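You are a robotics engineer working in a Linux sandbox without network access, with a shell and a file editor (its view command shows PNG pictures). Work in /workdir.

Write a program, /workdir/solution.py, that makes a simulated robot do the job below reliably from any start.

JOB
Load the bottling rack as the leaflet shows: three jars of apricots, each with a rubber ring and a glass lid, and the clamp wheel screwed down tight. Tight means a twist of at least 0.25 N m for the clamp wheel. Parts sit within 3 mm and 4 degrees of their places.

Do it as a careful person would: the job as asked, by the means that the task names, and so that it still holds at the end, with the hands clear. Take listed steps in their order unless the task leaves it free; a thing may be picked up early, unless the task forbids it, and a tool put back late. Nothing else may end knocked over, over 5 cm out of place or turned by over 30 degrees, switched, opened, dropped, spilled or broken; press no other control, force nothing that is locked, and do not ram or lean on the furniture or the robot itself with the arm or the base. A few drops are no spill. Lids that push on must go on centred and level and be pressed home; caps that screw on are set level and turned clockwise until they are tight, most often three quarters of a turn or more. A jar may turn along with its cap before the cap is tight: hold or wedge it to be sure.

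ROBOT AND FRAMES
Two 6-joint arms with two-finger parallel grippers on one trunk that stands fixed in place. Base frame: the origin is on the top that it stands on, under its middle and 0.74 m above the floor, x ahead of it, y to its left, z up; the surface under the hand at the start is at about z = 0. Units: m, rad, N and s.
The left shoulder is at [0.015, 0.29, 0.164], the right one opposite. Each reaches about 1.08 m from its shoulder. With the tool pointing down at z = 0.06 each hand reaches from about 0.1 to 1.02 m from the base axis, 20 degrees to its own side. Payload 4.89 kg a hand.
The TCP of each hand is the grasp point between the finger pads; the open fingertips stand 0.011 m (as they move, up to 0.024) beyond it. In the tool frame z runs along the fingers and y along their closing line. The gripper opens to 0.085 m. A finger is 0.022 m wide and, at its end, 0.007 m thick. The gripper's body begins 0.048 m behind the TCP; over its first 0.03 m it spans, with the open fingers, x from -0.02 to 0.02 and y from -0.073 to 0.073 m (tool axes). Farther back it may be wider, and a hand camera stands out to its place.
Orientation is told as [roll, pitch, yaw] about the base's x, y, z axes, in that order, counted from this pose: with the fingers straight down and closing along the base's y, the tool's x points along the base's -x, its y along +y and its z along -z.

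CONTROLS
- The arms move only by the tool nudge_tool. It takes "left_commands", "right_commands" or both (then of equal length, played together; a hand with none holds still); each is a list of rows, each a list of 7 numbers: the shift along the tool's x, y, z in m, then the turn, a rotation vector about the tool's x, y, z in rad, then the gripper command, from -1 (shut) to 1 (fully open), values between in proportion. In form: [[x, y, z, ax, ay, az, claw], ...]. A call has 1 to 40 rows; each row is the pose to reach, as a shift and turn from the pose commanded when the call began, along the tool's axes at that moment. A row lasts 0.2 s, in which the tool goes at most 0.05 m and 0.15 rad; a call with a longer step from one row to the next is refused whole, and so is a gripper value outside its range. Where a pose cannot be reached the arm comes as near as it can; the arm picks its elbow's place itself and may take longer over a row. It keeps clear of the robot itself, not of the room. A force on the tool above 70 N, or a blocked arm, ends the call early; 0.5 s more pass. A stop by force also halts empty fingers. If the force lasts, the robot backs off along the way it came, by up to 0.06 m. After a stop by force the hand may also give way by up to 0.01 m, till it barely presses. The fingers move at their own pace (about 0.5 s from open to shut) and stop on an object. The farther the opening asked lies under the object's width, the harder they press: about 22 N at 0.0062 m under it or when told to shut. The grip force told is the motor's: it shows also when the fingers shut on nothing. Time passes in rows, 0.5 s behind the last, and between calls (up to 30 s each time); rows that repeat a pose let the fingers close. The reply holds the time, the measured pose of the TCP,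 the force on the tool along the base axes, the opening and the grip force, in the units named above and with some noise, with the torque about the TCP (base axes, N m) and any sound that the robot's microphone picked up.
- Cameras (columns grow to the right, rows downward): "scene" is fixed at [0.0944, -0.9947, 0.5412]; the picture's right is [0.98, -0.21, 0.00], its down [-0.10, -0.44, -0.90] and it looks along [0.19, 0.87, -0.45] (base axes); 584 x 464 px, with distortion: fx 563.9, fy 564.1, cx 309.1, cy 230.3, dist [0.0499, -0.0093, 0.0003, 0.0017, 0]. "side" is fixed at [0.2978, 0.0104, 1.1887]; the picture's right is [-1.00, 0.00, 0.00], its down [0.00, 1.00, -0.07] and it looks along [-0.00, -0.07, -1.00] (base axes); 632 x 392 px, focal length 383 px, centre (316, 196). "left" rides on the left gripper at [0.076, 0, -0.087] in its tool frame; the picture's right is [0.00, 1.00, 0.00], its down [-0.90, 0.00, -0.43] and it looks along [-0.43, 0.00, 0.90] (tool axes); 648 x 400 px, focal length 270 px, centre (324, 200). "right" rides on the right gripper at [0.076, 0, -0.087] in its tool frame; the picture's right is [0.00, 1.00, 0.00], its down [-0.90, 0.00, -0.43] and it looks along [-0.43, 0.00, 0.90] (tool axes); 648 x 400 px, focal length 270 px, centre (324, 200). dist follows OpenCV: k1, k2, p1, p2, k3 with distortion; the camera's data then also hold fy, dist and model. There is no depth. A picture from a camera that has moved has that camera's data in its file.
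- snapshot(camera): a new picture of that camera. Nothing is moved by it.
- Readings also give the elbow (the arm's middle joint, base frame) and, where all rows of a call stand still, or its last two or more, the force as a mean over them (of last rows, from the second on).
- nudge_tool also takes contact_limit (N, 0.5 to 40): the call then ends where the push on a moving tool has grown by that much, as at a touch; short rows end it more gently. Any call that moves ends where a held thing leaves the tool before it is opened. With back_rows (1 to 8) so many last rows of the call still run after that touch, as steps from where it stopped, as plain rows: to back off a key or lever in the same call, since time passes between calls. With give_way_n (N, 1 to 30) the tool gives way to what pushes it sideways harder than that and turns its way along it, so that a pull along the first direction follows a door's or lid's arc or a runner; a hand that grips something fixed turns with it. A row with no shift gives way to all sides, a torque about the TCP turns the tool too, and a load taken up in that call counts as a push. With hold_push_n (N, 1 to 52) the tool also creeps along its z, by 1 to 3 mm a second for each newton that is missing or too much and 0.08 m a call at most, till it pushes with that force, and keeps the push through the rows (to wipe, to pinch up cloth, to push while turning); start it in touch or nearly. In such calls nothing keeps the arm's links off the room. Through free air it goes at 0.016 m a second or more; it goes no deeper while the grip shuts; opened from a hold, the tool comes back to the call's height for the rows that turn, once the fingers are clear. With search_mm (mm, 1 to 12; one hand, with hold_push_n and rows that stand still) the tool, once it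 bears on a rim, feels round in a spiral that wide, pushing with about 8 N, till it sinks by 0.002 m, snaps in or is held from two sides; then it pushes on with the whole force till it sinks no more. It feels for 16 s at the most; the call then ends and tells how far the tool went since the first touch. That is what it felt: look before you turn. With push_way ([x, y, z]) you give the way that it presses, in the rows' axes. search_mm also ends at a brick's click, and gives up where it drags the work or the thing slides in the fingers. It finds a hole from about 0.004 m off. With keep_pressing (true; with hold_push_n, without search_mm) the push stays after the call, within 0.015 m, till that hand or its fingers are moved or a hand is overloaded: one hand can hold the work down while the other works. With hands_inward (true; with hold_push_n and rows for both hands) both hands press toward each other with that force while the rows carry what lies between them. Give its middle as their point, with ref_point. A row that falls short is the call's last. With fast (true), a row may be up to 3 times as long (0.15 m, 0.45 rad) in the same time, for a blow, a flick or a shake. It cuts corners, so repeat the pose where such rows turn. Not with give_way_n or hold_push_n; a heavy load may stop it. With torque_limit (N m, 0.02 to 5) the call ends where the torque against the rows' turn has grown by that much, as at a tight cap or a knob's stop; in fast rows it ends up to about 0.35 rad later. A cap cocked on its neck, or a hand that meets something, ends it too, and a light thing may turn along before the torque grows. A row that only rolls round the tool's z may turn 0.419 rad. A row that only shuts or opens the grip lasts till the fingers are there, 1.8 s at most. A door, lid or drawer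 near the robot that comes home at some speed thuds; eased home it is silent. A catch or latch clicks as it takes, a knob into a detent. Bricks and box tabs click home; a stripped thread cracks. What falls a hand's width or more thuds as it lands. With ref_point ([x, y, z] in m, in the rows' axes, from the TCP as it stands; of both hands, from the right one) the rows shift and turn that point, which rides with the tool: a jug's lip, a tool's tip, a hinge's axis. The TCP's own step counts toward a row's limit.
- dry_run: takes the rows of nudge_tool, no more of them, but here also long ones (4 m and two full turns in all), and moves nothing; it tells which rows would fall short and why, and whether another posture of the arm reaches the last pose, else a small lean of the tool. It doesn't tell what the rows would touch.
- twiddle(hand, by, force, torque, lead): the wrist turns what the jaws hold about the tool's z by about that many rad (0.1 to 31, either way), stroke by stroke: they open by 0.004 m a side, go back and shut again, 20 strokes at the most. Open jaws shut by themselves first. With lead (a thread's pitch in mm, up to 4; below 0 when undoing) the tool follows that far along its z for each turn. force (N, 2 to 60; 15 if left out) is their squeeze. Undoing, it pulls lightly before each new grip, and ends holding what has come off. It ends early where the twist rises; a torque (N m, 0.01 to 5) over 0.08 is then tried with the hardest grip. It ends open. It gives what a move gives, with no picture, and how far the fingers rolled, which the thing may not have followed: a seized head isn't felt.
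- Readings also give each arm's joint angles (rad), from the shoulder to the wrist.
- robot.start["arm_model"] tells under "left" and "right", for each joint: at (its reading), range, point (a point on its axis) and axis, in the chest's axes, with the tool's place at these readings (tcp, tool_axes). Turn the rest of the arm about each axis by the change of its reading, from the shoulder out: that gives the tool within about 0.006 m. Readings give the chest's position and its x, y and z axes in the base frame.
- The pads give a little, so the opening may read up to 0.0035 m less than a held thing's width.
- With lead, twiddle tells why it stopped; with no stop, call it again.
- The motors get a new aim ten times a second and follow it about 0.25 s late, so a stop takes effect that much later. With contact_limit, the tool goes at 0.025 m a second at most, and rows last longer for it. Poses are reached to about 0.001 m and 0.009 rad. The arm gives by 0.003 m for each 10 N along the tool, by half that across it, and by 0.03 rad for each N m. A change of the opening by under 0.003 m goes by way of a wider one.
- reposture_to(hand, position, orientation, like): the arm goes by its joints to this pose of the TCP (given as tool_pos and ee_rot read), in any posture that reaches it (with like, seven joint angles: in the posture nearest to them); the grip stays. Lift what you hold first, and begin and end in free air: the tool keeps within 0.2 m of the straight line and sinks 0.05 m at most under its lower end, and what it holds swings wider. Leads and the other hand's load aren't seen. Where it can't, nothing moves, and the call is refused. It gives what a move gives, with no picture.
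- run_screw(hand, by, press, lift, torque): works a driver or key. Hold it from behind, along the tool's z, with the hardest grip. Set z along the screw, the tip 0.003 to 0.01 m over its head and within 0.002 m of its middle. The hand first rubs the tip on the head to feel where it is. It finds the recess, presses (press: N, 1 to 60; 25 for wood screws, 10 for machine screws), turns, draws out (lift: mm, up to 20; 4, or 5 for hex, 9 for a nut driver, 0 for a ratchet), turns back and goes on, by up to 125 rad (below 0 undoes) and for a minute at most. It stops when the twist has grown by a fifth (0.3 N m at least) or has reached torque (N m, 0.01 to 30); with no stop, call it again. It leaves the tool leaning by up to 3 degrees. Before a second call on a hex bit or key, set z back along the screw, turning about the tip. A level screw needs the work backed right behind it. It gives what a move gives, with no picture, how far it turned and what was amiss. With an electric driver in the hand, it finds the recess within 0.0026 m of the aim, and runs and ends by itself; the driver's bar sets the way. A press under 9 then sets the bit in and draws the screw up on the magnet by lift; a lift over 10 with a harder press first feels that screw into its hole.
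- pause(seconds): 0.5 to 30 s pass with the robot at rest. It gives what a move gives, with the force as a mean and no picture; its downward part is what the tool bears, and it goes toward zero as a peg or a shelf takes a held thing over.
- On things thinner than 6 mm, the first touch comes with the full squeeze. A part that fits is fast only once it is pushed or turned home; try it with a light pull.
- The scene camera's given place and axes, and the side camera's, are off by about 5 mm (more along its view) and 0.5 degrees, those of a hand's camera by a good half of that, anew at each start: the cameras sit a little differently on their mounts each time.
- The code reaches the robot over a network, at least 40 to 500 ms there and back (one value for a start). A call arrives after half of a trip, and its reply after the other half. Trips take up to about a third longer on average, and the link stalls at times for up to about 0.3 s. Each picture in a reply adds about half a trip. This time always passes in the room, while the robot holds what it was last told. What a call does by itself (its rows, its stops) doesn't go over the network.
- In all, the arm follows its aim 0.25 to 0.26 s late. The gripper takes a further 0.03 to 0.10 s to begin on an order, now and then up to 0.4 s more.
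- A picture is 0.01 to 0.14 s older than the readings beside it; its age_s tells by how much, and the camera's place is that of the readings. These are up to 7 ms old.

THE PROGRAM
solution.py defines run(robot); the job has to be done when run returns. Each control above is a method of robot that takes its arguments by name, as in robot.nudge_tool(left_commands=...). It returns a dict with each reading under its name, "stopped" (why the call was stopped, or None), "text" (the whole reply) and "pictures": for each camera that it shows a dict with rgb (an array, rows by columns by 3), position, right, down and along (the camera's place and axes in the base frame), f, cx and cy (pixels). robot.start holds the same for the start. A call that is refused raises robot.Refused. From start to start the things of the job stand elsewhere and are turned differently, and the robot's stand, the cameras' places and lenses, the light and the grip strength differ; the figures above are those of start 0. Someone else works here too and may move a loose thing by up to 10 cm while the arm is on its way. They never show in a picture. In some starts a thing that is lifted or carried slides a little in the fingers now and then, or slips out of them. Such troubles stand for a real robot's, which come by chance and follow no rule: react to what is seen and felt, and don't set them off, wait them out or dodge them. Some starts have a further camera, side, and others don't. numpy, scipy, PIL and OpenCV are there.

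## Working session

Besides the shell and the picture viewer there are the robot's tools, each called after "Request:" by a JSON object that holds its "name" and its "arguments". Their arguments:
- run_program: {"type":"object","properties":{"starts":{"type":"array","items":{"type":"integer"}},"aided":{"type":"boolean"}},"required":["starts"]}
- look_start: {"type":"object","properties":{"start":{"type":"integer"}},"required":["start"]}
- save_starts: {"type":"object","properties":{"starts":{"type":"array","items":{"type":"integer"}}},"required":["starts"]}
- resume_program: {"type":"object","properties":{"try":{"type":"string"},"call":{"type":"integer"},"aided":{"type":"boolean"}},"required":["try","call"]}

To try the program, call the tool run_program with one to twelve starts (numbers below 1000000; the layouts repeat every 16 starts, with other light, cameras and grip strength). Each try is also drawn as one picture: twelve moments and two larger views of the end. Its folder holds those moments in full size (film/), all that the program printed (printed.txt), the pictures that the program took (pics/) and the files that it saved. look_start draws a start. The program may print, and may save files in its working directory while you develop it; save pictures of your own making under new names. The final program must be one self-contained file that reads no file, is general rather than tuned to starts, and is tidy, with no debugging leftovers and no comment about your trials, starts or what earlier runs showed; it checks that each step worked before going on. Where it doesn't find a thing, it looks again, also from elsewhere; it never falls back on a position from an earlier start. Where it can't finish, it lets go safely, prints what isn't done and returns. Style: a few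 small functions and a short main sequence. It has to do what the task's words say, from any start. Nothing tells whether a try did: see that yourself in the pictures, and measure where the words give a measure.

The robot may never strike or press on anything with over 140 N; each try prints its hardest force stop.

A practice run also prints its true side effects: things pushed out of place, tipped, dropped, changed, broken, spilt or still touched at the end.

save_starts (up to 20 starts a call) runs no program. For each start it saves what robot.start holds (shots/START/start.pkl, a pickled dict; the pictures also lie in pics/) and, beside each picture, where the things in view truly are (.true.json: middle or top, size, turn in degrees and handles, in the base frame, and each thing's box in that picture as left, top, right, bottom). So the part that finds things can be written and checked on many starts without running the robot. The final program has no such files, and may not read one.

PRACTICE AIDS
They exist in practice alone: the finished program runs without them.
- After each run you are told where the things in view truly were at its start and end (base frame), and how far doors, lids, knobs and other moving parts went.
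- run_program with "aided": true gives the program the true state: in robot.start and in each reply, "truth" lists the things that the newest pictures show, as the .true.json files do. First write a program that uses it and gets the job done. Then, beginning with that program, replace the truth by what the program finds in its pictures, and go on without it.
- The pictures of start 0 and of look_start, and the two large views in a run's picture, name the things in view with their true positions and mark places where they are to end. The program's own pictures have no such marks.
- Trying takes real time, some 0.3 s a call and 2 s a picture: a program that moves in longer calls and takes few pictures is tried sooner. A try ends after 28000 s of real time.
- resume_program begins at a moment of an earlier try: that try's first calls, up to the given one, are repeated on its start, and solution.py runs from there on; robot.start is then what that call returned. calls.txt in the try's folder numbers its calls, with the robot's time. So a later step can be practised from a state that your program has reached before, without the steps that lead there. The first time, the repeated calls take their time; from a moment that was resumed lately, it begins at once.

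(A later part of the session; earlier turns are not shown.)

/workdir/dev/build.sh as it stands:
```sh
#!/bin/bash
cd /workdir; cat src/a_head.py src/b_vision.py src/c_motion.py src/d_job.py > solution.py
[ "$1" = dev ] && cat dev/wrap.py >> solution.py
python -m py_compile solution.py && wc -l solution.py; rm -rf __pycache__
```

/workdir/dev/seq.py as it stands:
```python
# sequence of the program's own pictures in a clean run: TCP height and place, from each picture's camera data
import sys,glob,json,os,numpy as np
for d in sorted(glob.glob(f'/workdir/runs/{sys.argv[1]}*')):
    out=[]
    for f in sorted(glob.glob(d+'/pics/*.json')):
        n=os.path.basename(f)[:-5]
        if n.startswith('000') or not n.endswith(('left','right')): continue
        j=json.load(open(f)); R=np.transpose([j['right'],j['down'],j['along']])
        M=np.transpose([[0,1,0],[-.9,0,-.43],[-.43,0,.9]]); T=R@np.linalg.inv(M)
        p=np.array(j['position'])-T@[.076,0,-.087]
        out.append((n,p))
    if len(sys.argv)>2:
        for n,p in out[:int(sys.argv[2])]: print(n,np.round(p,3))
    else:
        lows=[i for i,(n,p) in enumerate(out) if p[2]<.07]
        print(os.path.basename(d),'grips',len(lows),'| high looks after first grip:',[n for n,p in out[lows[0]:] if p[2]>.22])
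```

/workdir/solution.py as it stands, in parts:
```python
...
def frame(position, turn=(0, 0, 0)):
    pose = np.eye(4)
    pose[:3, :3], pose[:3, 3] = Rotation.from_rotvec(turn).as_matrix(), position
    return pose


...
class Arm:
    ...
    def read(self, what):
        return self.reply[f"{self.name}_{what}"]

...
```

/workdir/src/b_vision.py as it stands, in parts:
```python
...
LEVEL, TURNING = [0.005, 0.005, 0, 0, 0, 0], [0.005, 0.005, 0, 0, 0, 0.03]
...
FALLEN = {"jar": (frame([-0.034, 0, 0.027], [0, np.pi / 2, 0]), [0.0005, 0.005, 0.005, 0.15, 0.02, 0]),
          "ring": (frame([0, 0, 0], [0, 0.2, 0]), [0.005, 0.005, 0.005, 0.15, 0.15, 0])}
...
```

```bash
cd /workdir && dev/build.sh && awk 'length>120' solution.py; python -m pyflakes solution.py 2>/dev/null; diff dev/final_a.py solution.py; cp solution.py dev/final_b.py; cp -r src src_v8; md5sum solution.py
```

```text
1098 solution.py
352,359c352,360
<     """A loose part's pose: level, unless it clearly lies otherwise."""
<     level = fit(view, kind, guess, LEVEL)
<     if level[1] > 0.8 or kind not in FALLEN:
<         return level
<     lying, slack = FALLEN[kind]
<     fits = [fit(view, kind, turned(guess, angle) @ lying, slack) for angle in np.arange(18) * np.pi / 9]
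<     fallen = max(fits, key=lambda found: found[1])
<     return fallen if fallen[1] > max(level[1] + 0.2, 0.45) else level
---
>     """A loose part's pose: level and about where it is expected, unless it clearly lies otherwise."""
>     found = fit(view, kind, guess, LEVEL)
>     doubts = [(frame([0.009, 0, 0]), LEVEL, 6)] + ([(*FALLEN[kind], 18)] if kind in FALLEN else [])
>     for change, slack, count in doubts:
>         if found[1] < 0.8:
>             fits = [fit(view, kind, turned(guess, k * 2 * np.pi / count) @ change, slack) for k in range(count)]
>             other = max(fits, key=lambda other: other[1])
>             found = other if other[1] > max(found[1] + 0.15, 0.53) else found
>     return found
578a580,592
>     def note_part(self, kind, pose):
>         """Keep a part that was spotted on the table, on the ring rest or on the edge of the stand's plate."""
>         from_rod = np.inf if self.stand is None else apart(pose, self.stand)
>         if from_rod < 0.06 or pose[0, 3] > TABLE[0] or abs(pose[1, 3]) > TABLE[1]:
>             return
>         if from_rod < RADIUS["stand"] + 0.012:
>             x, y = (pose - self.stand)[:2, 3]
>             pose = frame([*pose[:2, 3], HEIGHT["stand"]], [0, 0, np.arctan2(y, x)])
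>         elif pose[2, 3] > 0:
>             self.rail = [other for other in self.rail if apart(pose, other) > 0.04] + [pose]
>         self.forget(pose)
>         self.loose.append((kind, pose))
> 
589,594c603
<                 on_table = pose[0, 3] < TABLE[0] and abs(pose[1, 3]) < TABLE[1]
<                 if on_table and (self.stand is None or apart(pose, self.stand) > 0.06):
<                     self.forget(pose)
<                     self.loose.append((kind, pose))
<                     if pose[2, 3] > 0:
<                         self.rail = [other for other in self.rail if apart(pose, other) > 0.04] + [pose]
---
>                 self.note_part(kind, pose)
605c614,615
<         things += [(socket_of(self.stand, k), RADIUS["jar"], top) for k, top in enumerate(self.filled)]
---
>         for k, top in enumerate(self.filled):
>             things += [(socket_of(self.stand, k), *size) for size in ((SOCKET_RIM, SOCKET_TOP), (RADIUS["jar"], top))]
607,608c617,619
<         things = [thing for thing in things if apart(thing[0], place) > 0.025]
<         things += [(self.stand, RADIUS["stand"], HEIGHT["stand"]), (np.eye(4), 0.07, 1)]
---
>         things = [thing for thing in things if apart(thing[0], place) > 0.025] + [(np.eye(4), 0.07, 1)]
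>         if place[2, 3] < HEIGHT["stand"] / 2:
>             things += [(self.stand, RADIUS["stand"], HEIGHT["stand"])]
663,664c674,675
<     floor = REST_TOP + 0.0035 if part[2, 3] > REST_TOP else -0.001 if kind == "ring" else 0.0005
<     lowest = floor + 0.011 * np.sin(pitch) - part[2, 3]
---
>     floor = REST_TOP + 0.0035 - part[2, 3] if part[2, 3] > REST_TOP else -0.001 if kind == "ring" else 0.0005
>     lowest = floor + 0.011 * abs(np.sin(pitch))
693a705,710
> def plan_grip(scene, kind, part, pitch):
>     """Arm and tool pose to hold one given part with the hand at this pitch."""
>     return first_in_reach(scene, [(cost, arm, tool) for arm in scene.arms
>                                   for cost, tool in options(scene, arm, kind, part, grasp_of(kind, part, pitch))])
> 
> 
725a743,749
> def close_on(arm, kind):
>     """Grip a part, closing by small steps: the fingertips swing forward, and may meet what it lies on."""
>     for spare in (0.012, 0.008, 0.004, 0):
>         arm.grip(WIDTH[kind] + spare)
>     arm.grip(GRIP[kind])
> 
> 
763c787
<         arm.grip(GRIP[kind])
---
>         close_on(arm, kind)
778c802
< def pick(scene, kind, index):
---
> def take(scene, kind, arm, tool, grasp):
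780,785d803
<     plan = plan_pick(scene, kind, index)
<     if not plan:
<         scene.loose = [(other, pose) for other, pose in scene.loose if other != kind]
<         survey(scene, lambda: plan_pick(scene, kind, index))
<         return None
<     arm, tool, grasp = plan
801a820,830
> def pick(scene, kind, index):
>     """Take the handiest part of a kind; where none is known, look for them anew and give None."""
>     plan = plan_pick(scene, kind, index)
>     if plan:
>         return take(scene, kind, *plan)
>     scene.loose = [(other, pose) for other, pose in scene.loose if other != kind]
>     if not any(survey(scene, lambda: plan_pick(scene, kind, index)) for _ in range(2)):
>         raise Stuck(f"no {kind} is to be seen where a hand can get at it")
>     return None
> 
> 
842c871
<     for _ in range(4):
---
>     for _ in range(3):
858a888,889
>     if kind == "lid" and holds(arm, kind):  # One that has slipped before may be upside down.
>         turn_over(scene, arm, grasp)
906c937
<     """Put a part that is still in the hand down on a free patch of table, to be gripped anew."""
---
>     """Put a part that is still in the hand down on a free patch of table. Gives its place, or None on a loss."""
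915,917c946,967
<     if not plan or arm.travel(lifted(plan[1], OVERHEAD)):
<         put_down(arm)
<         scene.loose.append((kind, moved_to(np.eye(4), arm.pose @ np.linalg.inv(grasp))))
---
>     if plan and not arm.travel(lifted(plan[1], OVERHEAD)):
>         return None
>     put_down(arm)
>     scene.loose.append((kind, moved_to(np.eye(4), arm.pose @ np.linalg.inv(grasp))))
>     return scene.loose[-1][1]
> 
> 
> def lay_anew(scene, arm, kind, tool, deeper, pitch):
>     """Grip a part by touch, at this tool pose or a little deeper, and set it aside with the hand at this pitch."""
>     arm.opening = WIDTH[kind] + SPARE
>     arm.travel(lifted(tool, OVERHEAD))
>     arm.move([raised(tool, -deeper)], step=0.005, contact_limit=4)
>     if arm.pose[2, 3] < tool[2, 3]:
>         close_on(arm, kind)
>     if holds(arm, kind):
>         scene.forget(tool)
>         arm.move([raised(tool, 0.03)], step=0.01)
>         set_aside(scene, arm, kind, grasp_of(kind, np.eye(4), pitch))
>     else:
>         scene.barred.append(tool)
>     let_go(arm, kind)
>     look_around(scene, arm)
932,947c982,994
<     if not plan:
<         return
<     arm, tool = plan
<     level, arm.opening = raised(tool, middle[2] - above[2, 3]), WIDTH[kind] + SPARE
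<     arm.travel(lifted(tool, OVERHEAD))
<     arm.move([raised(level, -0.005 - 0.005 * tilt(part))], step=0.005, contact_limit=4)
<     if arm.pose[2, 3] < level[2, 3]:
<         arm.grip(GRIP[kind])
<     if holds(arm, kind):
<         scene.forget(above)
<         arm.move([raised(level, 0.03)], step=0.01)
<         set_aside(scene, arm, kind, grasp_of(kind, np.eye(4), 1.25 if tool[:3, 0] @ axis > 0.8 else 0))
<     else:
<         scene.barred.append(tool)
<     let_go(arm, kind)
<     look_around(scene, arm)
---
>     if plan:
>         arm, tool = plan
>         pitch = 1.25 if tool[:3, 0] @ axis > 0.8 else 0
>         lay_anew(scene, arm, kind, raised(tool, middle[2] - above[2, 3]), 0.005 + 0.005 * tilt(part), pitch)
> 
> 
> def turn_over(scene, arm, grasp):
>     """Set a held lid aside, grip it with the hand leaning one way, and lean the other way to tip it over its edge."""
>     lid = set_aside(scene, arm, "lid", grasp)
>     let_go(arm, "lid")
>     plan = lid is not None and plan_grip(scene, "lid", lid, -0.65)
>     if plan:
>         lay_anew(scene, plan[0], "lid", plan[1], 0.005, 1.35)
999,1000c1046
<     plan = first_in_reach(scene, [(cost, arm, tool) for arm in scene.arms
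<                                   for cost, tool in options(scene, arm, "wheel", seat, grasp_of("wheel", seat, 0))])
---
>     plan = plan_grip(scene, "wheel", seat, 0)
4400793b1401e95fba1227f646dd4c86  solution.py
```

```bash
cd /workdir && python - <<'E'
p='src/b_vision.py'; s=open(p).read()
a='''    doubts = [(frame([0.009, 0, 0]), LEVEL, 6)] + ([(*FALLEN[kind], 18)] if kind in FALLEN else [])
    for change, slack, count in doubts:
'''
b='''    # The other ways that it may lie, each tried in so many directions: a little to one side, or fallen.
    ways = [(frame([0.009, 0, 0]), LEVEL, 6)] + ([(*FALLEN[kind], 18)] if kind in FALLEN else [])
    for change, slack, count in ways:
'''
assert s.count(a)==1; open(p,'w').write(s.replace(a,b))
E
dev/build.sh && awk 'length>120' solution.py; cp solution.py dev/final_b.py; cp src/* src_v8/; md5sum solution.py
```

```text
1099 solution.py
f4c3f55601f99c38258e5f59732312d8  solution.py
```

Request:
{"name": "run_program", "arguments": {"starts": [124,125,126,127,128,129,130,131,132,133,134,135]}}

```text
start 124: the program ran to its end; ended at 985 s after 437 calls; force stops 0; side effects: none; picture: runs/035_start124/film.png
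truly, at the start (base frame, m): iron jar stand middle [0.261, -0.032, 0.05], turned 85.0 degrees; jar of apricots middle [0.448, -0.06, 0.034], turned 22.0 degrees; rubber ring middle [0.261, -0.197, 0.019], turned -94.0 degrees; glass lid middle [0.11, -0.176, 0.007], turned -145.0 degrees; jar of apricots middle [0.15, 0.179, 0.034], turned -132.0 degrees; rubber ring middle [0.255, -0.282, 0.019], turned -94.0 degrees; glass lid middle [0.415, -0.359, 0.007], turned -11.0 degrees; jar of apricots middle [0.151, 0.325, 0.034], turned -30.0 degrees; rubber ring middle [0.25, -0.367, 0.019], turned -94.0 degrees; glass lid middle [0.387, -0.442, 0.007], turned 4.0 degrees; clamp wheel middle [0.387, 0.212, 0.018], turned -107.0 degrees; leaflet middle [0.613, -0.107, 0.133], turned -94.0 degrees; ring rest middle [0.255, -0.282, 0.009], turned -94.0 degrees
truly, at the end (base frame, m): iron jar stand middle [0.26, -0.033, 0.05], turned 84.0 degrees; jar of apricots middle [0.29, 0.01, 0.04], turned 46.0 degrees; rubber ring middle [0.29, 0.01, 0.067], turned -99.0 degrees; glass lid middle [0.29, 0.01, 0.076], turned -46.0 degrees; jar of apricots middle [0.209, -0.028, 0.04], turned -48.0 degrees; rubber ring middle [0.208, -0.027, 0.067], turned 154.0 degrees; glass lid middle [0.208, -0.027, 0.076], turned -123.0 degrees; jar of apricots middle [0.283, -0.08, 0.04], turned -36.0 degrees; rubber ring middle [0.283, -0.08, 0.067], turned -83.0 degrees; glass lid middle [0.282, -0.08, 0.076], turned -18.0 degrees; clamp wheel middle [0.26, -0.033, 0.101], turned -139.0 degrees; ring rest middle [0.255, -0.282, 0.009], turned -94.0 degrees; leaflet middle [0.613, -0.107, 0.133], turned -94.0 degrees
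The rack is loaded, and the wheel is tight at 0.61 N m.

start 125: the program ran to its end; ended at 784 s after 400 calls; force stops 0; side effects: none; picture: runs/035_start125/film.png
truly, at the start (base frame, m): iron jar stand middle [0.324, 0.083, 0.05], turned -97.0 degrees; jar of apricots middle [0.482, 0.457, 0.034], turned -134.0 degrees; rubber ring middle [0.237, -0.077, 0.019], turned -90.0 degrees; glass lid middle [0.147, 0.072, 0.007], turned 125.0 degrees; jar of apricots middle [0.177, 0.238, 0.034], turned 94.0 degrees; rubber ring middle [0.237, -0.162, 0.019], turned -90.0 degrees; glass lid middle [0.415, -0.374, 0.007], turned -100.0 degrees; jar of apricots middle [0.23, 0.418, 0.034], turned -95.0 degrees; rubber ring middle [0.236, -0.247, 0.019], turned -90.0 degrees; glass lid middle [0.36, -0.218, 0.007], turned -60.0 degrees; clamp wheel middle [0.353, 0.271, 0.018], turned 76.0 degrees; leaflet middle [0.549, 0.168, 0.133], turned -90.0 degrees
truly, at the end (base frame, m): iron jar stand middle [0.323, 0.083, 0.05], turned -97.0 degrees; jar of apricots middle [0.292, 0.042, 0.04], turned 84.0 degrees; rubber ring middle [0.374, 0.077, 0.067], turned -46.0 degrees; glass lid middle [0.375, 0.078, 0.076], turned 133.0 degrees; jar of apricots middle [0.374, 0.077, 0.04], turned 27.0 degrees; rubber ring middle [0.304, 0.131, 0.067], turned 68.0 degrees; glass lid middle [0.293, 0.042, 0.076], turned -152.0 degrees; jar of apricots middle [0.303, 0.131, 0.04], turned -57.0 degrees; rubber ring middle [0.292, 0.042, 0.067], turned -143.0 degrees; glass lid middle [0.303, 0.13, 0.076], turned 97.0 degrees; clamp wheel middle [0.323, 0.083, 0.101], turned 21.0 degrees; leaflet middle [0.549, 0.168, 0.133], turned -90.0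 degrees; ring rest middle [0.237, -0.162, 0.009], turned -90.0 degrees
The rack is loaded, and the wheel is tight at 0.47 N m.

start 126: the program ran to its end; ended at 871 s after 420 calls; force stops 0; side effects: none; picture: runs/035_start126/film.png
truly, at the start (base frame, m): iron jar stand middle [0.264, -0.018, 0.05], turned 5.0 degrees; jar of apricots middle [0.208, 0.22, 0.034], turned 139.0 degrees; rubber ring middle [0.234, -0.216, 0.019], turned -113.0 degrees; glass lid middle [0.43, -0.118, 0.007], turned 42.0 degrees; jar of apricots middle [0.301, 0.336, 0.034], turned 129.0 degrees; rubber ring middle [0.201, -0.295, 0.019], turned -113.0 degrees; glass lid middle [0.434, 0.117, 0.007], turned 39.0 degrees; jar of apricots middle [0.095, 0.295, 0.034], turned 173.0 degrees; rubber ring middle [0.168, -0.373, 0.019], turned -113.0 degrees; glass lid middle [0.347, -0.428, 0.007], turned -32.0 degrees; clamp wheel middle [0.49, 0.253, 0.018], turned -174.0 degrees; leaflet middle [0.635, -0.109, 0.133], turned -88.0 degrees; ring rest middle [0.201, -0.295, 0.009], turned -113.0 degrees
truly, at the end (base frame, m): iron jar stand middle [0.263, -0.018, 0.05], turned 5.0 degrees; jar of apricots middle [0.31, -0.042, 0.04], turned 69.0 degrees; rubber ring middle [0.31, -0.041, 0.067], turned -63.0 degrees; glass lid middle [0.259, 0.034, 0.076], turned -165.0 degrees; jar of apricots middle [0.26, 0.034, 0.04], turned 156.0 degrees; rubber ring middle [0.259, 0.035, 0.067], turned 44.0 degrees; glass lid middle [0.31, -0.041, 0.076], turned 27.0 degrees; jar of apricots middle [0.22, -0.048, 0.04], turned 148.0 degrees; rubber ring middle [0.22, -0.047, 0.067], turned 108.0 degrees; glass lid middle [0.221, -0.048, 0.076],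 turned 46.0 degrees; clamp wheel middle [0.263, -0.018, 0.101], turned 141.0 degrees; ring rest middle [0.201, -0.295, 0.009], turned -113.0 degrees
The rack is loaded, and the wheel is tight at 0.43 N m.

start 127: the program ran to its end; ended at 1013 s after 452 calls; force stops 0; side effects: none; picture: runs/035_start127/film.png
truly, at the start (base frame, m): iron jar stand middle [0.252, -0.076, 0.05], turned 139.0 degrees; jar of apricots middle [0.206, 0.141, 0.034], turned 125.0 degrees; rubber ring middle [0.296, -0.332, 0.019], turned -85.0 degrees; glass lid middle [0.111, -0.304, 0.007], turned -175.0 degrees; jar of apricots middle [0.095, 0.146, 0.034], turned -27.0 degrees; rubber ring middle [0.303, -0.417, 0.019], turned -85.0 degrees; glass lid middle [0.51, -0.415, 0.007], turned 136.0 degrees; jar of apricots middle [0.146, 0.32, 0.034], turned -173.0 degrees; rubber ring middle [0.31, -0.501, 0.019], turned -85.0 degrees; glass lid middle [0.42, -0.275, 0.007], turned 11.0 degrees; clamp wheel middle [0.356, 0.151, 0.018], turned 115.0 degrees; leaflet middle [0.609, -0.026, 0.133], turned -94.0 degrees
truly, at the end (base frame, m): iron jar stand middle [0.184, -0.042, 0.05], turned 137.0 degrees; jar of apricots middle [0.235, -0.054, 0.04], turned 142.0 degrees; rubber ring middle [0.235, -0.053, 0.067], turned -45.0 degrees; glass lid middle [0.147, -0.079, 0.076], turned 21.0 degrees; jar of apricots middle [0.169, 0.01, 0.04], turned -41.0 degrees; rubber ring middle [0.169, 0.01, 0.067], turned 76.0 degrees; glass lid middle [0.17, 0.011, 0.076], turned -119.0 degrees; jar of apricots middle [0.147, -0.08, 0.04], turned 37.0 degrees; rubber ring middle [0.148, -0.079, 0.067], turned 41.0 degrees; glass lid middle [0.236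, -0.053, 0.076], turned 13.0 degrees; clamp wheel middle [0.184, -0.042, 0.101], turned 69.0 degrees
The rack is loaded, and the wheel is tight at 0.44 N m.

start 128: the program ran to its end; ended at 979 s after 489 calls; force stops 0; side effects: none; picture: runs/035_start128/film.png
truly, at the start (base frame, m): iron jar stand middle [0.346, 0.005, 0.05], turned -101.0 degrees; jar of apricots middle [0.297, -0.167, 0.034], turned -14.0 degrees; rubber ring middle [0.294, -0.272, 0.019], turned -115.0 degrees; glass lid middle [0.425, -0.404, 0.007], turned 126.0 degrees; jar of apricots middle [0.368, 0.347, 0.034], turned -65.0 degrees; rubber ring middle [0.258, -0.349, 0.019], turned -115.0 degrees; glass lid middle [0.433, -0.223, 0.007], turned -95.0 degrees; jar of apricots middle [0.158, 0.081, 0.034], turned 5.0 degrees; rubber ring middle [0.221, -0.426, 0.019], turned -115.0 degrees; glass lid middle [0.452, -0.503, 0.007], turned 159.0 degrees; clamp wheel middle [0.185, 0.23, 0.018], turned -99.0 degrees; leaflet middle [0.633, -0.155, 0.133], turned -85.0 degrees; ring rest middle [0.258, -0.349, 0.009], turned -115.0 degrees
truly, at the end (base frame, m): iron jar stand middle [0.345, 0.004, 0.05], turned -101.0 degrees; jar of apricots middle [0.311, -0.036, 0.04], turned -69.0 degrees; rubber ring middle [0.396, -0.007, 0.067], turned -66.0 degrees; glass lid middle [0.397, -0.007, 0.076], turned 145.0 degrees; jar of apricots middle [0.396, -0.006, 0.04], turned -108.0 degrees; rubber ring middle [0.329, 0.054, 0.067], turned 75.0 degrees; glass lid middle [0.311, -0.037, 0.076], turned -76.0 degrees; jar of apricots middle [0.328, 0.054, 0.04], turned 143.0 degrees; rubber ring middle [0.311, -0.037, 0.067], turned 110.0 degrees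; glass lid middle [0.329, 0.054, 0.076], turned -77.0 degrees; clamp wheel middle [0.345, 0.004, 0.101], turned -143.0 degrees; leaflet middle [0.633, -0.155, 0.133], turned -85.0 degrees
The rack is loaded, and the wheel is tight at 0.51 N m.

start 129: the program ran to its end; ended at 839 s after 407 calls; force stops 0; side effects: none; picture: runs/035_start129/film.png
truly, at the start (base frame, m): iron jar stand middle [0.36, -0.026, 0.05], turned -88.0 degrees; jar of apricots middle [0.28, 0.123, 0.034], turned -118.0 degrees; rubber ring middle [0.177, -0.185, 0.019], turned -73.0 degrees; glass lid middle [0.437, -0.255, 0.007], turned 176.0 degrees; jar of apricots middle [0.165, 0.04, 0.034], turned 85.0 degrees; rubber ring middle [0.201, -0.266, 0.019], turned -73.0 degrees; glass lid middle [0.21, -0.069, 0.007], turned 163.0 degrees; jar of apricots middle [0.262, 0.333, 0.034], turned 74.0 degrees; rubber ring middle [0.225, -0.348, 0.019], turned -73.0 degrees; glass lid middle [0.333, -0.206, 0.007], turned 162.0 degrees; clamp wheel middle [0.397, 0.286, 0.018], turned -163.0 degrees; leaflet middle [0.641, 0.065, 0.133], turned -95.0 degrees; ring rest middle [0.201, -0.266, 0.009], turned -73.0 degrees
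truly, at the end (base frame, m): iron jar stand middle [0.432, -0.062, 0.05], turned -87.0 degrees; jar of apricots middle [0.404, -0.019, 0.04], turned -64.0 degrees; rubber ring middle [0.484, -0.059, 0.067], turned -3.0 degrees; glass lid middle [0.41, -0.108, 0.076], turned 119.0 degrees; jar of apricots middle [0.484, -0.059, 0.04], turned 43.0 degrees; rubber ring middle [0.404, -0.019, 0.067], turned 109.0 degrees; glass lid middle [0.484, -0.059, 0.076], turned -148.0 degrees; jar of apricots middle [0.41, -0.108, 0.04], turned -88.0 degrees; rubber ring middle [0.41, -0.109, 0.067], turned -104.0 degrees; glass lid middle [0.403, -0.018, 0.076], turned -29.0 degrees; clamp wheel middle [0.432, -0.062, 0.101], turned 148.0 degrees; leaflet middle [0.641, 0.065, 0.133], turned -95.0 degrees
The rack is loaded, and the wheel is tight at 0.47 N m.

start 130: the program ran to its end; ended at 1177 s after 585 calls; force stops 0; side effects: none; picture: runs/035_start130/film.png
truly, at the start (base frame, m): iron jar stand middle [0.304, -0.002, 0.05], turned -45.0 degrees; jar of apricots middle [0.281, 0.485, 0.034], turned -59.0 degrees; rubber ring middle [0.222, -0.207, 0.019], turned -93.0 degrees; glass lid middle [0.316, -0.402, 0.007], turned -129.0 degrees; jar of apricots middle [0.454, 0.333, 0.034], turned -151.0 degrees; rubber ring middle [0.218, -0.292, 0.019], turned -93.0 degrees; glass lid middle [0.416, -0.468, 0.007], turned 125.0 degrees; jar of apricots middle [0.402, 0.172, 0.034], turned -85.0 degrees; rubber ring middle [0.214, -0.377, 0.019], turned -93.0 degrees; glass lid middle [0.332, -0.287, 0.007], turned -131.0 degrees; clamp wheel middle [0.168, 0.234, 0.018], turned -127.0 degrees; leaflet middle [0.581, -0.009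, 0.133], turned -99.0 degrees; ring rest middle [0.218, -0.292, 0.009], turned -93.0 degrees
truly, at the end (base frame, m): iron jar stand middle [0.304, -0.003, 0.05], turned -45.0 degrees; jar of apricots middle [0.316, -0.054, 0.04], turned -165.0 degrees; rubber ring middle [0.339, 0.033, 0.067], turned 0.0 degrees; glass lid middle [0.254, 0.012, 0.076], turned 110.0 degrees; jar of apricots middle [0.253, 0.011, 0.04], turned -58.0 degrees; rubber ring middle [0.253, 0.011, 0.067], turned 160.0 degrees; glass lid middle [0.317, -0.054, 0.076], turned -82.0 degrees; jar of apricots middle [0.34, 0.034, 0.04], turned -86.0 degrees; rubber ring middle [0.317, -0.055, 0.067], turned -46.0 degrees; glass lid middle [0.34, 0.033, 0.076], turned -41.0 degrees; clamp wheel middle [0.304, -0.003, 0.101], turned 171.0 degrees; leaflet middle [0.581, -0.009, 0.133], turned -99.0 degrees
The rack is loaded, and the wheel is tight at 0.49 N m.

start 131: the program ran to its end; ended at 1146 s after 509 calls; force stops 0; side effects: none; picture: runs/035_start131/film.png
truly, at the start (base frame, m): iron jar stand middle [0.259, 0.197, 0.05], turned 11.0 degrees; jar of apricots middle [0.064, 0.558, 0.034], turned -1.0 degrees; rubber ring middle [0.263, 0.02, 0.019], turned -97.0 degrees; glass lid middle [0.366, -0.086, 0.007], turned 178.0 degrees; jar of apricots middle [0.229, 0.397, 0.034], turned 61.0 degrees; rubber ring middle [0.253, -0.065, 0.019], turned -97.0 degrees; glass lid middle [0.446, -0.244, 0.007], turned 37.0 degrees; jar of apricots middle [0.223, 0.641, 0.034], turned 12.0 degrees; rubber ring middle [0.243, -0.149, 0.019], turned -97.0 degrees; glass lid middle [0.424, -0.007, 0.007], turned -98.0 degrees; clamp wheel middle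 [0.391, 0.403, 0.018], turned -180.0 degrees; leaflet middle [0.632, 0.145, 0.133], turned -94.0 degrees; ring rest middle [0.253, -0.065, 0.009], turned -97.0 degrees
truly, at the end (base frame, m): iron jar stand middle [0.258, 0.197, 0.05], turned 11.0 degrees; jar of apricots middle [0.248, 0.249, 0.04], turned -20.0 degrees; rubber ring middle [0.307, 0.181, 0.067], turned -49.0 degrees; glass lid middle [0.307, 0.18, 0.076], turned 144.0 degrees; jar of apricots middle [0.307, 0.18, 0.04], turned -18.0 degrees; rubber ring middle [0.218, 0.164, 0.067], turned 63.0 degrees; glass lid middle [0.248, 0.248, 0.076], turned 123.0 degrees; jar of apricots middle [0.218, 0.164, 0.04], turned 158.0 degrees; rubber ring middle [0.248, 0.248, 0.067], turned -61.0 degrees; glass lid middle [0.218, 0.164, 0.076], turned 78.0 degrees; clamp wheel middle [0.258, 0.197, 0.101], turned 127.0 degrees; ring rest middle [0.253, -0.065, 0.009], turned -97.0 degrees; leaflet middle [0.632, 0.145, 0.133], turned -94.0 degrees
The rack is loaded, and the wheel is tight at 0.48 N m.

start 132: the program ran to its end; ended at 945 s after 482 calls; force stops 0; side effects: none; picture: runs/035_start132/film.png
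truly, at the start (base frame, m): iron jar stand middle [0.216, 0.086, 0.05], turned -74.0 degrees; jar of apricots middle [0.348, -0.183, 0.034], turned -96.0 degrees; rubber ring middle [0.221, -0.176, 0.019], turned -91.0 degrees; glass lid middle [0.126, -0.249, 0.007], turned 101.0 degrees; jar of apricots middle [0.128, 0.278, 0.034], turned 119.0 degrees; rubber ring middle [0.219, -0.261, 0.019], turned -91.0 degrees; glass lid middle [0.377, 0.023, 0.007], turned 6.0 degrees; jar of apricots middle [0.263, 0.346, 0.034], turned 126.0 degrees; rubber ring middle [0.218, -0.346, 0.019], turned -91.0 degrees; glass lid middle [0.348, -0.466, 0.007], turned 35.0 degrees; clamp wheel middle [0.522, 0.26, 0.018], turned 55.0 degrees; leaflet middle [0.572, -0.063, 0.133], turned -97.0 degrees; ring rest middle [0.219, -0.261, 0.009], turned -91.0 degrees
truly, at the end (base frame, m): iron jar stand middle [0.215, 0.082, 0.05], turned -74.0 degrees; jar of apricots middle [0.264, 0.097, 0.04], turned -80.0 degrees; rubber ring middle [0.264, 0.096, 0.067], turned -112.0 degrees; glass lid middle [0.178, 0.119, 0.076], turned 101.0 degrees; jar of apricots middle [0.177, 0.118, 0.04], turned 164.0 degrees; rubber ring middle [0.178, 0.119, 0.067], turned -77.0 degrees; glass lid middle [0.264, 0.096, 0.076], turned 35.0 degrees; jar of apricots middle [0.203, 0.032, 0.04], turned -23.0 degrees; rubber ring middle [0.202, 0.032, 0.067], turned -105.0 degrees; glass lid middle [0.202, 0.033, 0.076], turned -25.0 degrees; clamp wheel middle [0.215, 0.082, 0.101], turned 30.0 degrees
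The rack is loaded, and the wheel is tight at 0.41 N m.

start 133: the program ran to its end; ended at 860 s after 413 calls; force stops 0; side effects: none; picture: runs/035_start133/film.png
truly, at the start (base frame, m): iron jar stand middle [0.305, 0.0, 0.05], turned -90.0 degrees; jar of apricots middle [0.187, 0.299, 0.034], turned -69.0 degrees; rubber ring middle [0.352, -0.206, 0.019], turned -68.0 degrees; glass lid middle [0.437, 0.05, 0.007], turned -89.0 degrees; jar of apricots middle [0.141, -0.002, 0.034], turned -83.0 degrees; rubber ring middle [0.384, -0.285, 0.019], turned -68.0 degrees; glass lid middle [0.205, -0.135, 0.007], turned 2.0 degrees; jar of apricots middle [0.475, 0.234, 0.034], turned 15.0 degrees; rubber ring middle [0.416, -0.364, 0.019], turned -68.0 degrees; glass lid middle [0.094, -0.232, 0.007], turned 58.0 degrees; clamp wheel middle [0.326, 0.226, 0.018], turned -95.0 degrees; leaflet middle [0.644, 0.014, 0.133], turned -90.0 degrees; ring rest middle [0.384, -0.285, 0.009], turned -68.0 degrees
truly, at the end (base frame, m): iron jar stand middle [0.304, 0.001, 0.05], turned -90.0 degrees; jar of apricots middle [0.356, 0.0, 0.04], turned -129.0 degrees; rubber ring middle [0.277, -0.044, 0.067], turned -131.0 degrees; glass lid middle [0.279, 0.047, 0.076], turned 32.0 degrees; jar of apricots middle [0.277, -0.044, 0.04], turned 37.0 degrees; rubber ring middle [0.279, 0.047, 0.067], turned 83.0 degrees; glass lid middle [0.357, 0.0, 0.076], turned -27.0 degrees; jar of apricots middle [0.279, 0.046, 0.04], turned 77.0 degrees; rubber ring middle [0.356, 0.0, 0.067], turned -9.0 degrees; glass lid middle [0.277, -0.044, 0.076], turned 29.0 degrees; clamp wheel middle [0.304, 0.001, 0.101], turned -145.0 degrees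; leaflet middle [0.644, 0.014, 0.133], turned -90.0 degrees; ring rest middle [0.384, -0.285, 0.009], turned -68.0 degrees
The rack is loaded, and the wheel is tight at 0.48 N m.

start 134: the program ran to its end; ended at 869 s after 415 calls; force stops 0; side effects: none; picture: runs/035_start134/film.png
truly, at the start (base frame, m): iron jar stand middle [0.279, -0.01, 0.05], turned -24.0 degrees; jar of apricots middle [0.342, 0.379, 0.034], turned 32.0 degrees; rubber ring middle [0.206, -0.199, 0.019], turned -71.0 degrees; glass lid middle [0.404, -0.185, 0.007], turned -5.0 degrees; jar of apricots middle [0.129, 0.173, 0.034], turned -149.0 degrees; rubber ring middle [0.234, -0.279, 0.019], turned -71.0 degrees; glass lid middle [0.359, -0.295, 0.007], turned -168.0 degrees; jar of apricots middle [0.157, 0.27, 0.034], turned 7.0 degrees; rubber ring middle [0.263, -0.359, 0.019], turned -71.0 degrees; glass lid middle [0.519, -0.281, 0.007], turned 4.0 degrees; clamp wheel middle [0.388, 0.2, 0.018], turned 86.0 degrees; leaflet middle [0.623, 0.056, 0.133], turned -81.0 degrees; ring rest middle [0.234, -0.279, 0.009], turned -71.0 degrees
truly, at the end (base frame, m): iron jar stand middle [0.279, -0.008, 0.05], turned -23.0 degrees; jar of apricots middle [0.226, -0.014, 0.04], turned 145.0 degrees; rubber ring middle [0.309, -0.05, 0.067], turned -68.0 degrees; glass lid middle [0.309, -0.05, 0.076], turned -14.0 degrees; jar of apricots middle [0.309, -0.05, 0.04], turned 98.0 degrees; rubber ring middle [0.3, 0.038, 0.067], turned 47.0 degrees; glass lid middle [0.3, 0.038, 0.076], turned -54.0 degrees; jar of apricots middle [0.3, 0.039, 0.04], turned -6.0 degrees; rubber ring middle [0.226, -0.014, 0.067], turned -160.0 degrees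; glass lid middle [0.226, -0.013, 0.076], turned -113.0 degrees; clamp wheel middle [0.279, -0.008, 0.101], turned 25.0 degrees; leaflet middle [0.623, 0.056, 0.133], turned -81.0 degrees; ring rest middle [0.234, -0.279, 0.009], turned -71.0 degrees
The rack is loaded, and the wheel is tight at 0.50 N m.

start 135: the program ran to its end; ended at 919 s after 452 calls; force stops 0; side effects: none; picture: runs/035_start135/film.png
truly, at the start (base frame, m): iron jar stand middle [0.291, -0.034, 0.05], turned -87.0 degrees; jar of apricots middle [0.254, 0.155, 0.034], turned 64.0 degrees; rubber ring middle [0.261, -0.215, 0.019], turned -86.0 degrees; glass lid middle [0.457, -0.036, 0.007], turned 24.0 degrees; jar of apricots middle [0.386, 0.351, 0.034], turned -90.0 degrees; rubber ring middle [0.268, -0.3, 0.019], turned -86.0 degrees; glass lid middle [0.459, -0.225, 0.007], turned 175.0 degrees; jar of apricots middle [0.237, 0.237, 0.034], turned 92.0 degrees; rubber ring middle [0.274, -0.385, 0.019], turned -86.0 degrees; glass lid middle [0.178, -0.427, 0.007], turned -84.0 degrees; clamp wheel middle [0.437, 0.174, 0.018], turned 171.0 degrees; leaflet middle [0.647, 0.051, 0.133], turned -94.0 degrees
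truly, at the end (base frame, m): iron jar stand middle [0.291, -0.032, 0.05], turned -87.0 degrees; jar of apricots middle [0.342, -0.029, 0.04], turned -8.0 degrees; rubber ring middle [0.342, -0.029, 0.067], turned -124.0 degrees; glass lid middle [0.342, -0.029, 0.076], turned 42.0 degrees; jar of apricots middle [0.268, -0.079, 0.04], turned 116.0 degrees; rubber ring middle [0.262, 0.01, 0.067], turned -60.0 degrees; glass lid middle [0.262, 0.01, 0.076], turned 179.0 degrees; jar of apricots middle [0.262, 0.011, 0.04], turned 140.0 degrees; rubber ring middle [0.267, -0.079, 0.067], turned -111.0 degrees; glass lid middle [0.268, -0.079, 0.076], turned -169.0 degrees; clamp wheel middle [0.291, -0.032, 0.101], turned 122.0 degrees; ring rest middle [0.268, -0.3, 0.009], turned -86.0 degrees; leaflet middle [0.647, 0.051, 0.133], turned -94.0 degrees
The rack is loaded, and the wheel is tight at 0.43 N m.
```

```bash
cd /workdir; md5sum solution.py dev/final_b.py; wc -l solution.py; python dev/seq.py 035; ls runs | tail -15; ls runs/035* | head -40
```

```text
f4c3f55601f99c38258e5f59732312d8  solution.py
f4c3f55601f99c38258e5f59732312d8  dev/final_b.py
1099 solution.py
035_start124 grips 10 | high looks after first grip: []
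035_start125 grips 10 | high looks after first grip: []
035_start126 grips 10 | high looks after first grip: []
035_start127 grips 10 | high looks after first grip: []
035_start128 grips 11 | high looks after first grip: ['086_left']
035_start129 grips 10 | high looks after first grip: []
035_start130 grips 14 | high looks after first grip: ['420_right', '442_right', '471_right', '482_right', '494_right', '524_right', '529_right']
035_start131 grips 11 | high looks after first grip: ['189_left', '192_left', '201_right', '205_right', '208_right', '211_right', '214_right', '220_left', '223_left', '252_left']
035_start132 grips 11 | high looks after first grip: ['125_right', '153_right']
035_start133 grips 10 | high looks after first grip: []
035_start134 grips 10 | high looks after first grip: []
035_start135 grips 11 | high looks after first grip: []
034_start103
034_start106
034_start110
035_start124
035_start125
035_start126
035_start127
035_start128
035_start129
035_start130
035_start131
035_start132
035_start133
035_start134
035_start135
runs/035_start124:
calls.txt
film
film.png
pics
printed.txt
solution.py

runs/035_start125:
calls.txt
film
film.png
pics
printed.txt
solution.py

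runs/035_start126:
calls.txt
film
film.png
pics
printed.txt
solution.py

runs/035_start127:
calls.txt
film
film.png
pics
printed.txt
solution.py

runs/035_start128:
calls.txt
film
film.png
pics
printed.txt
solution.py
```

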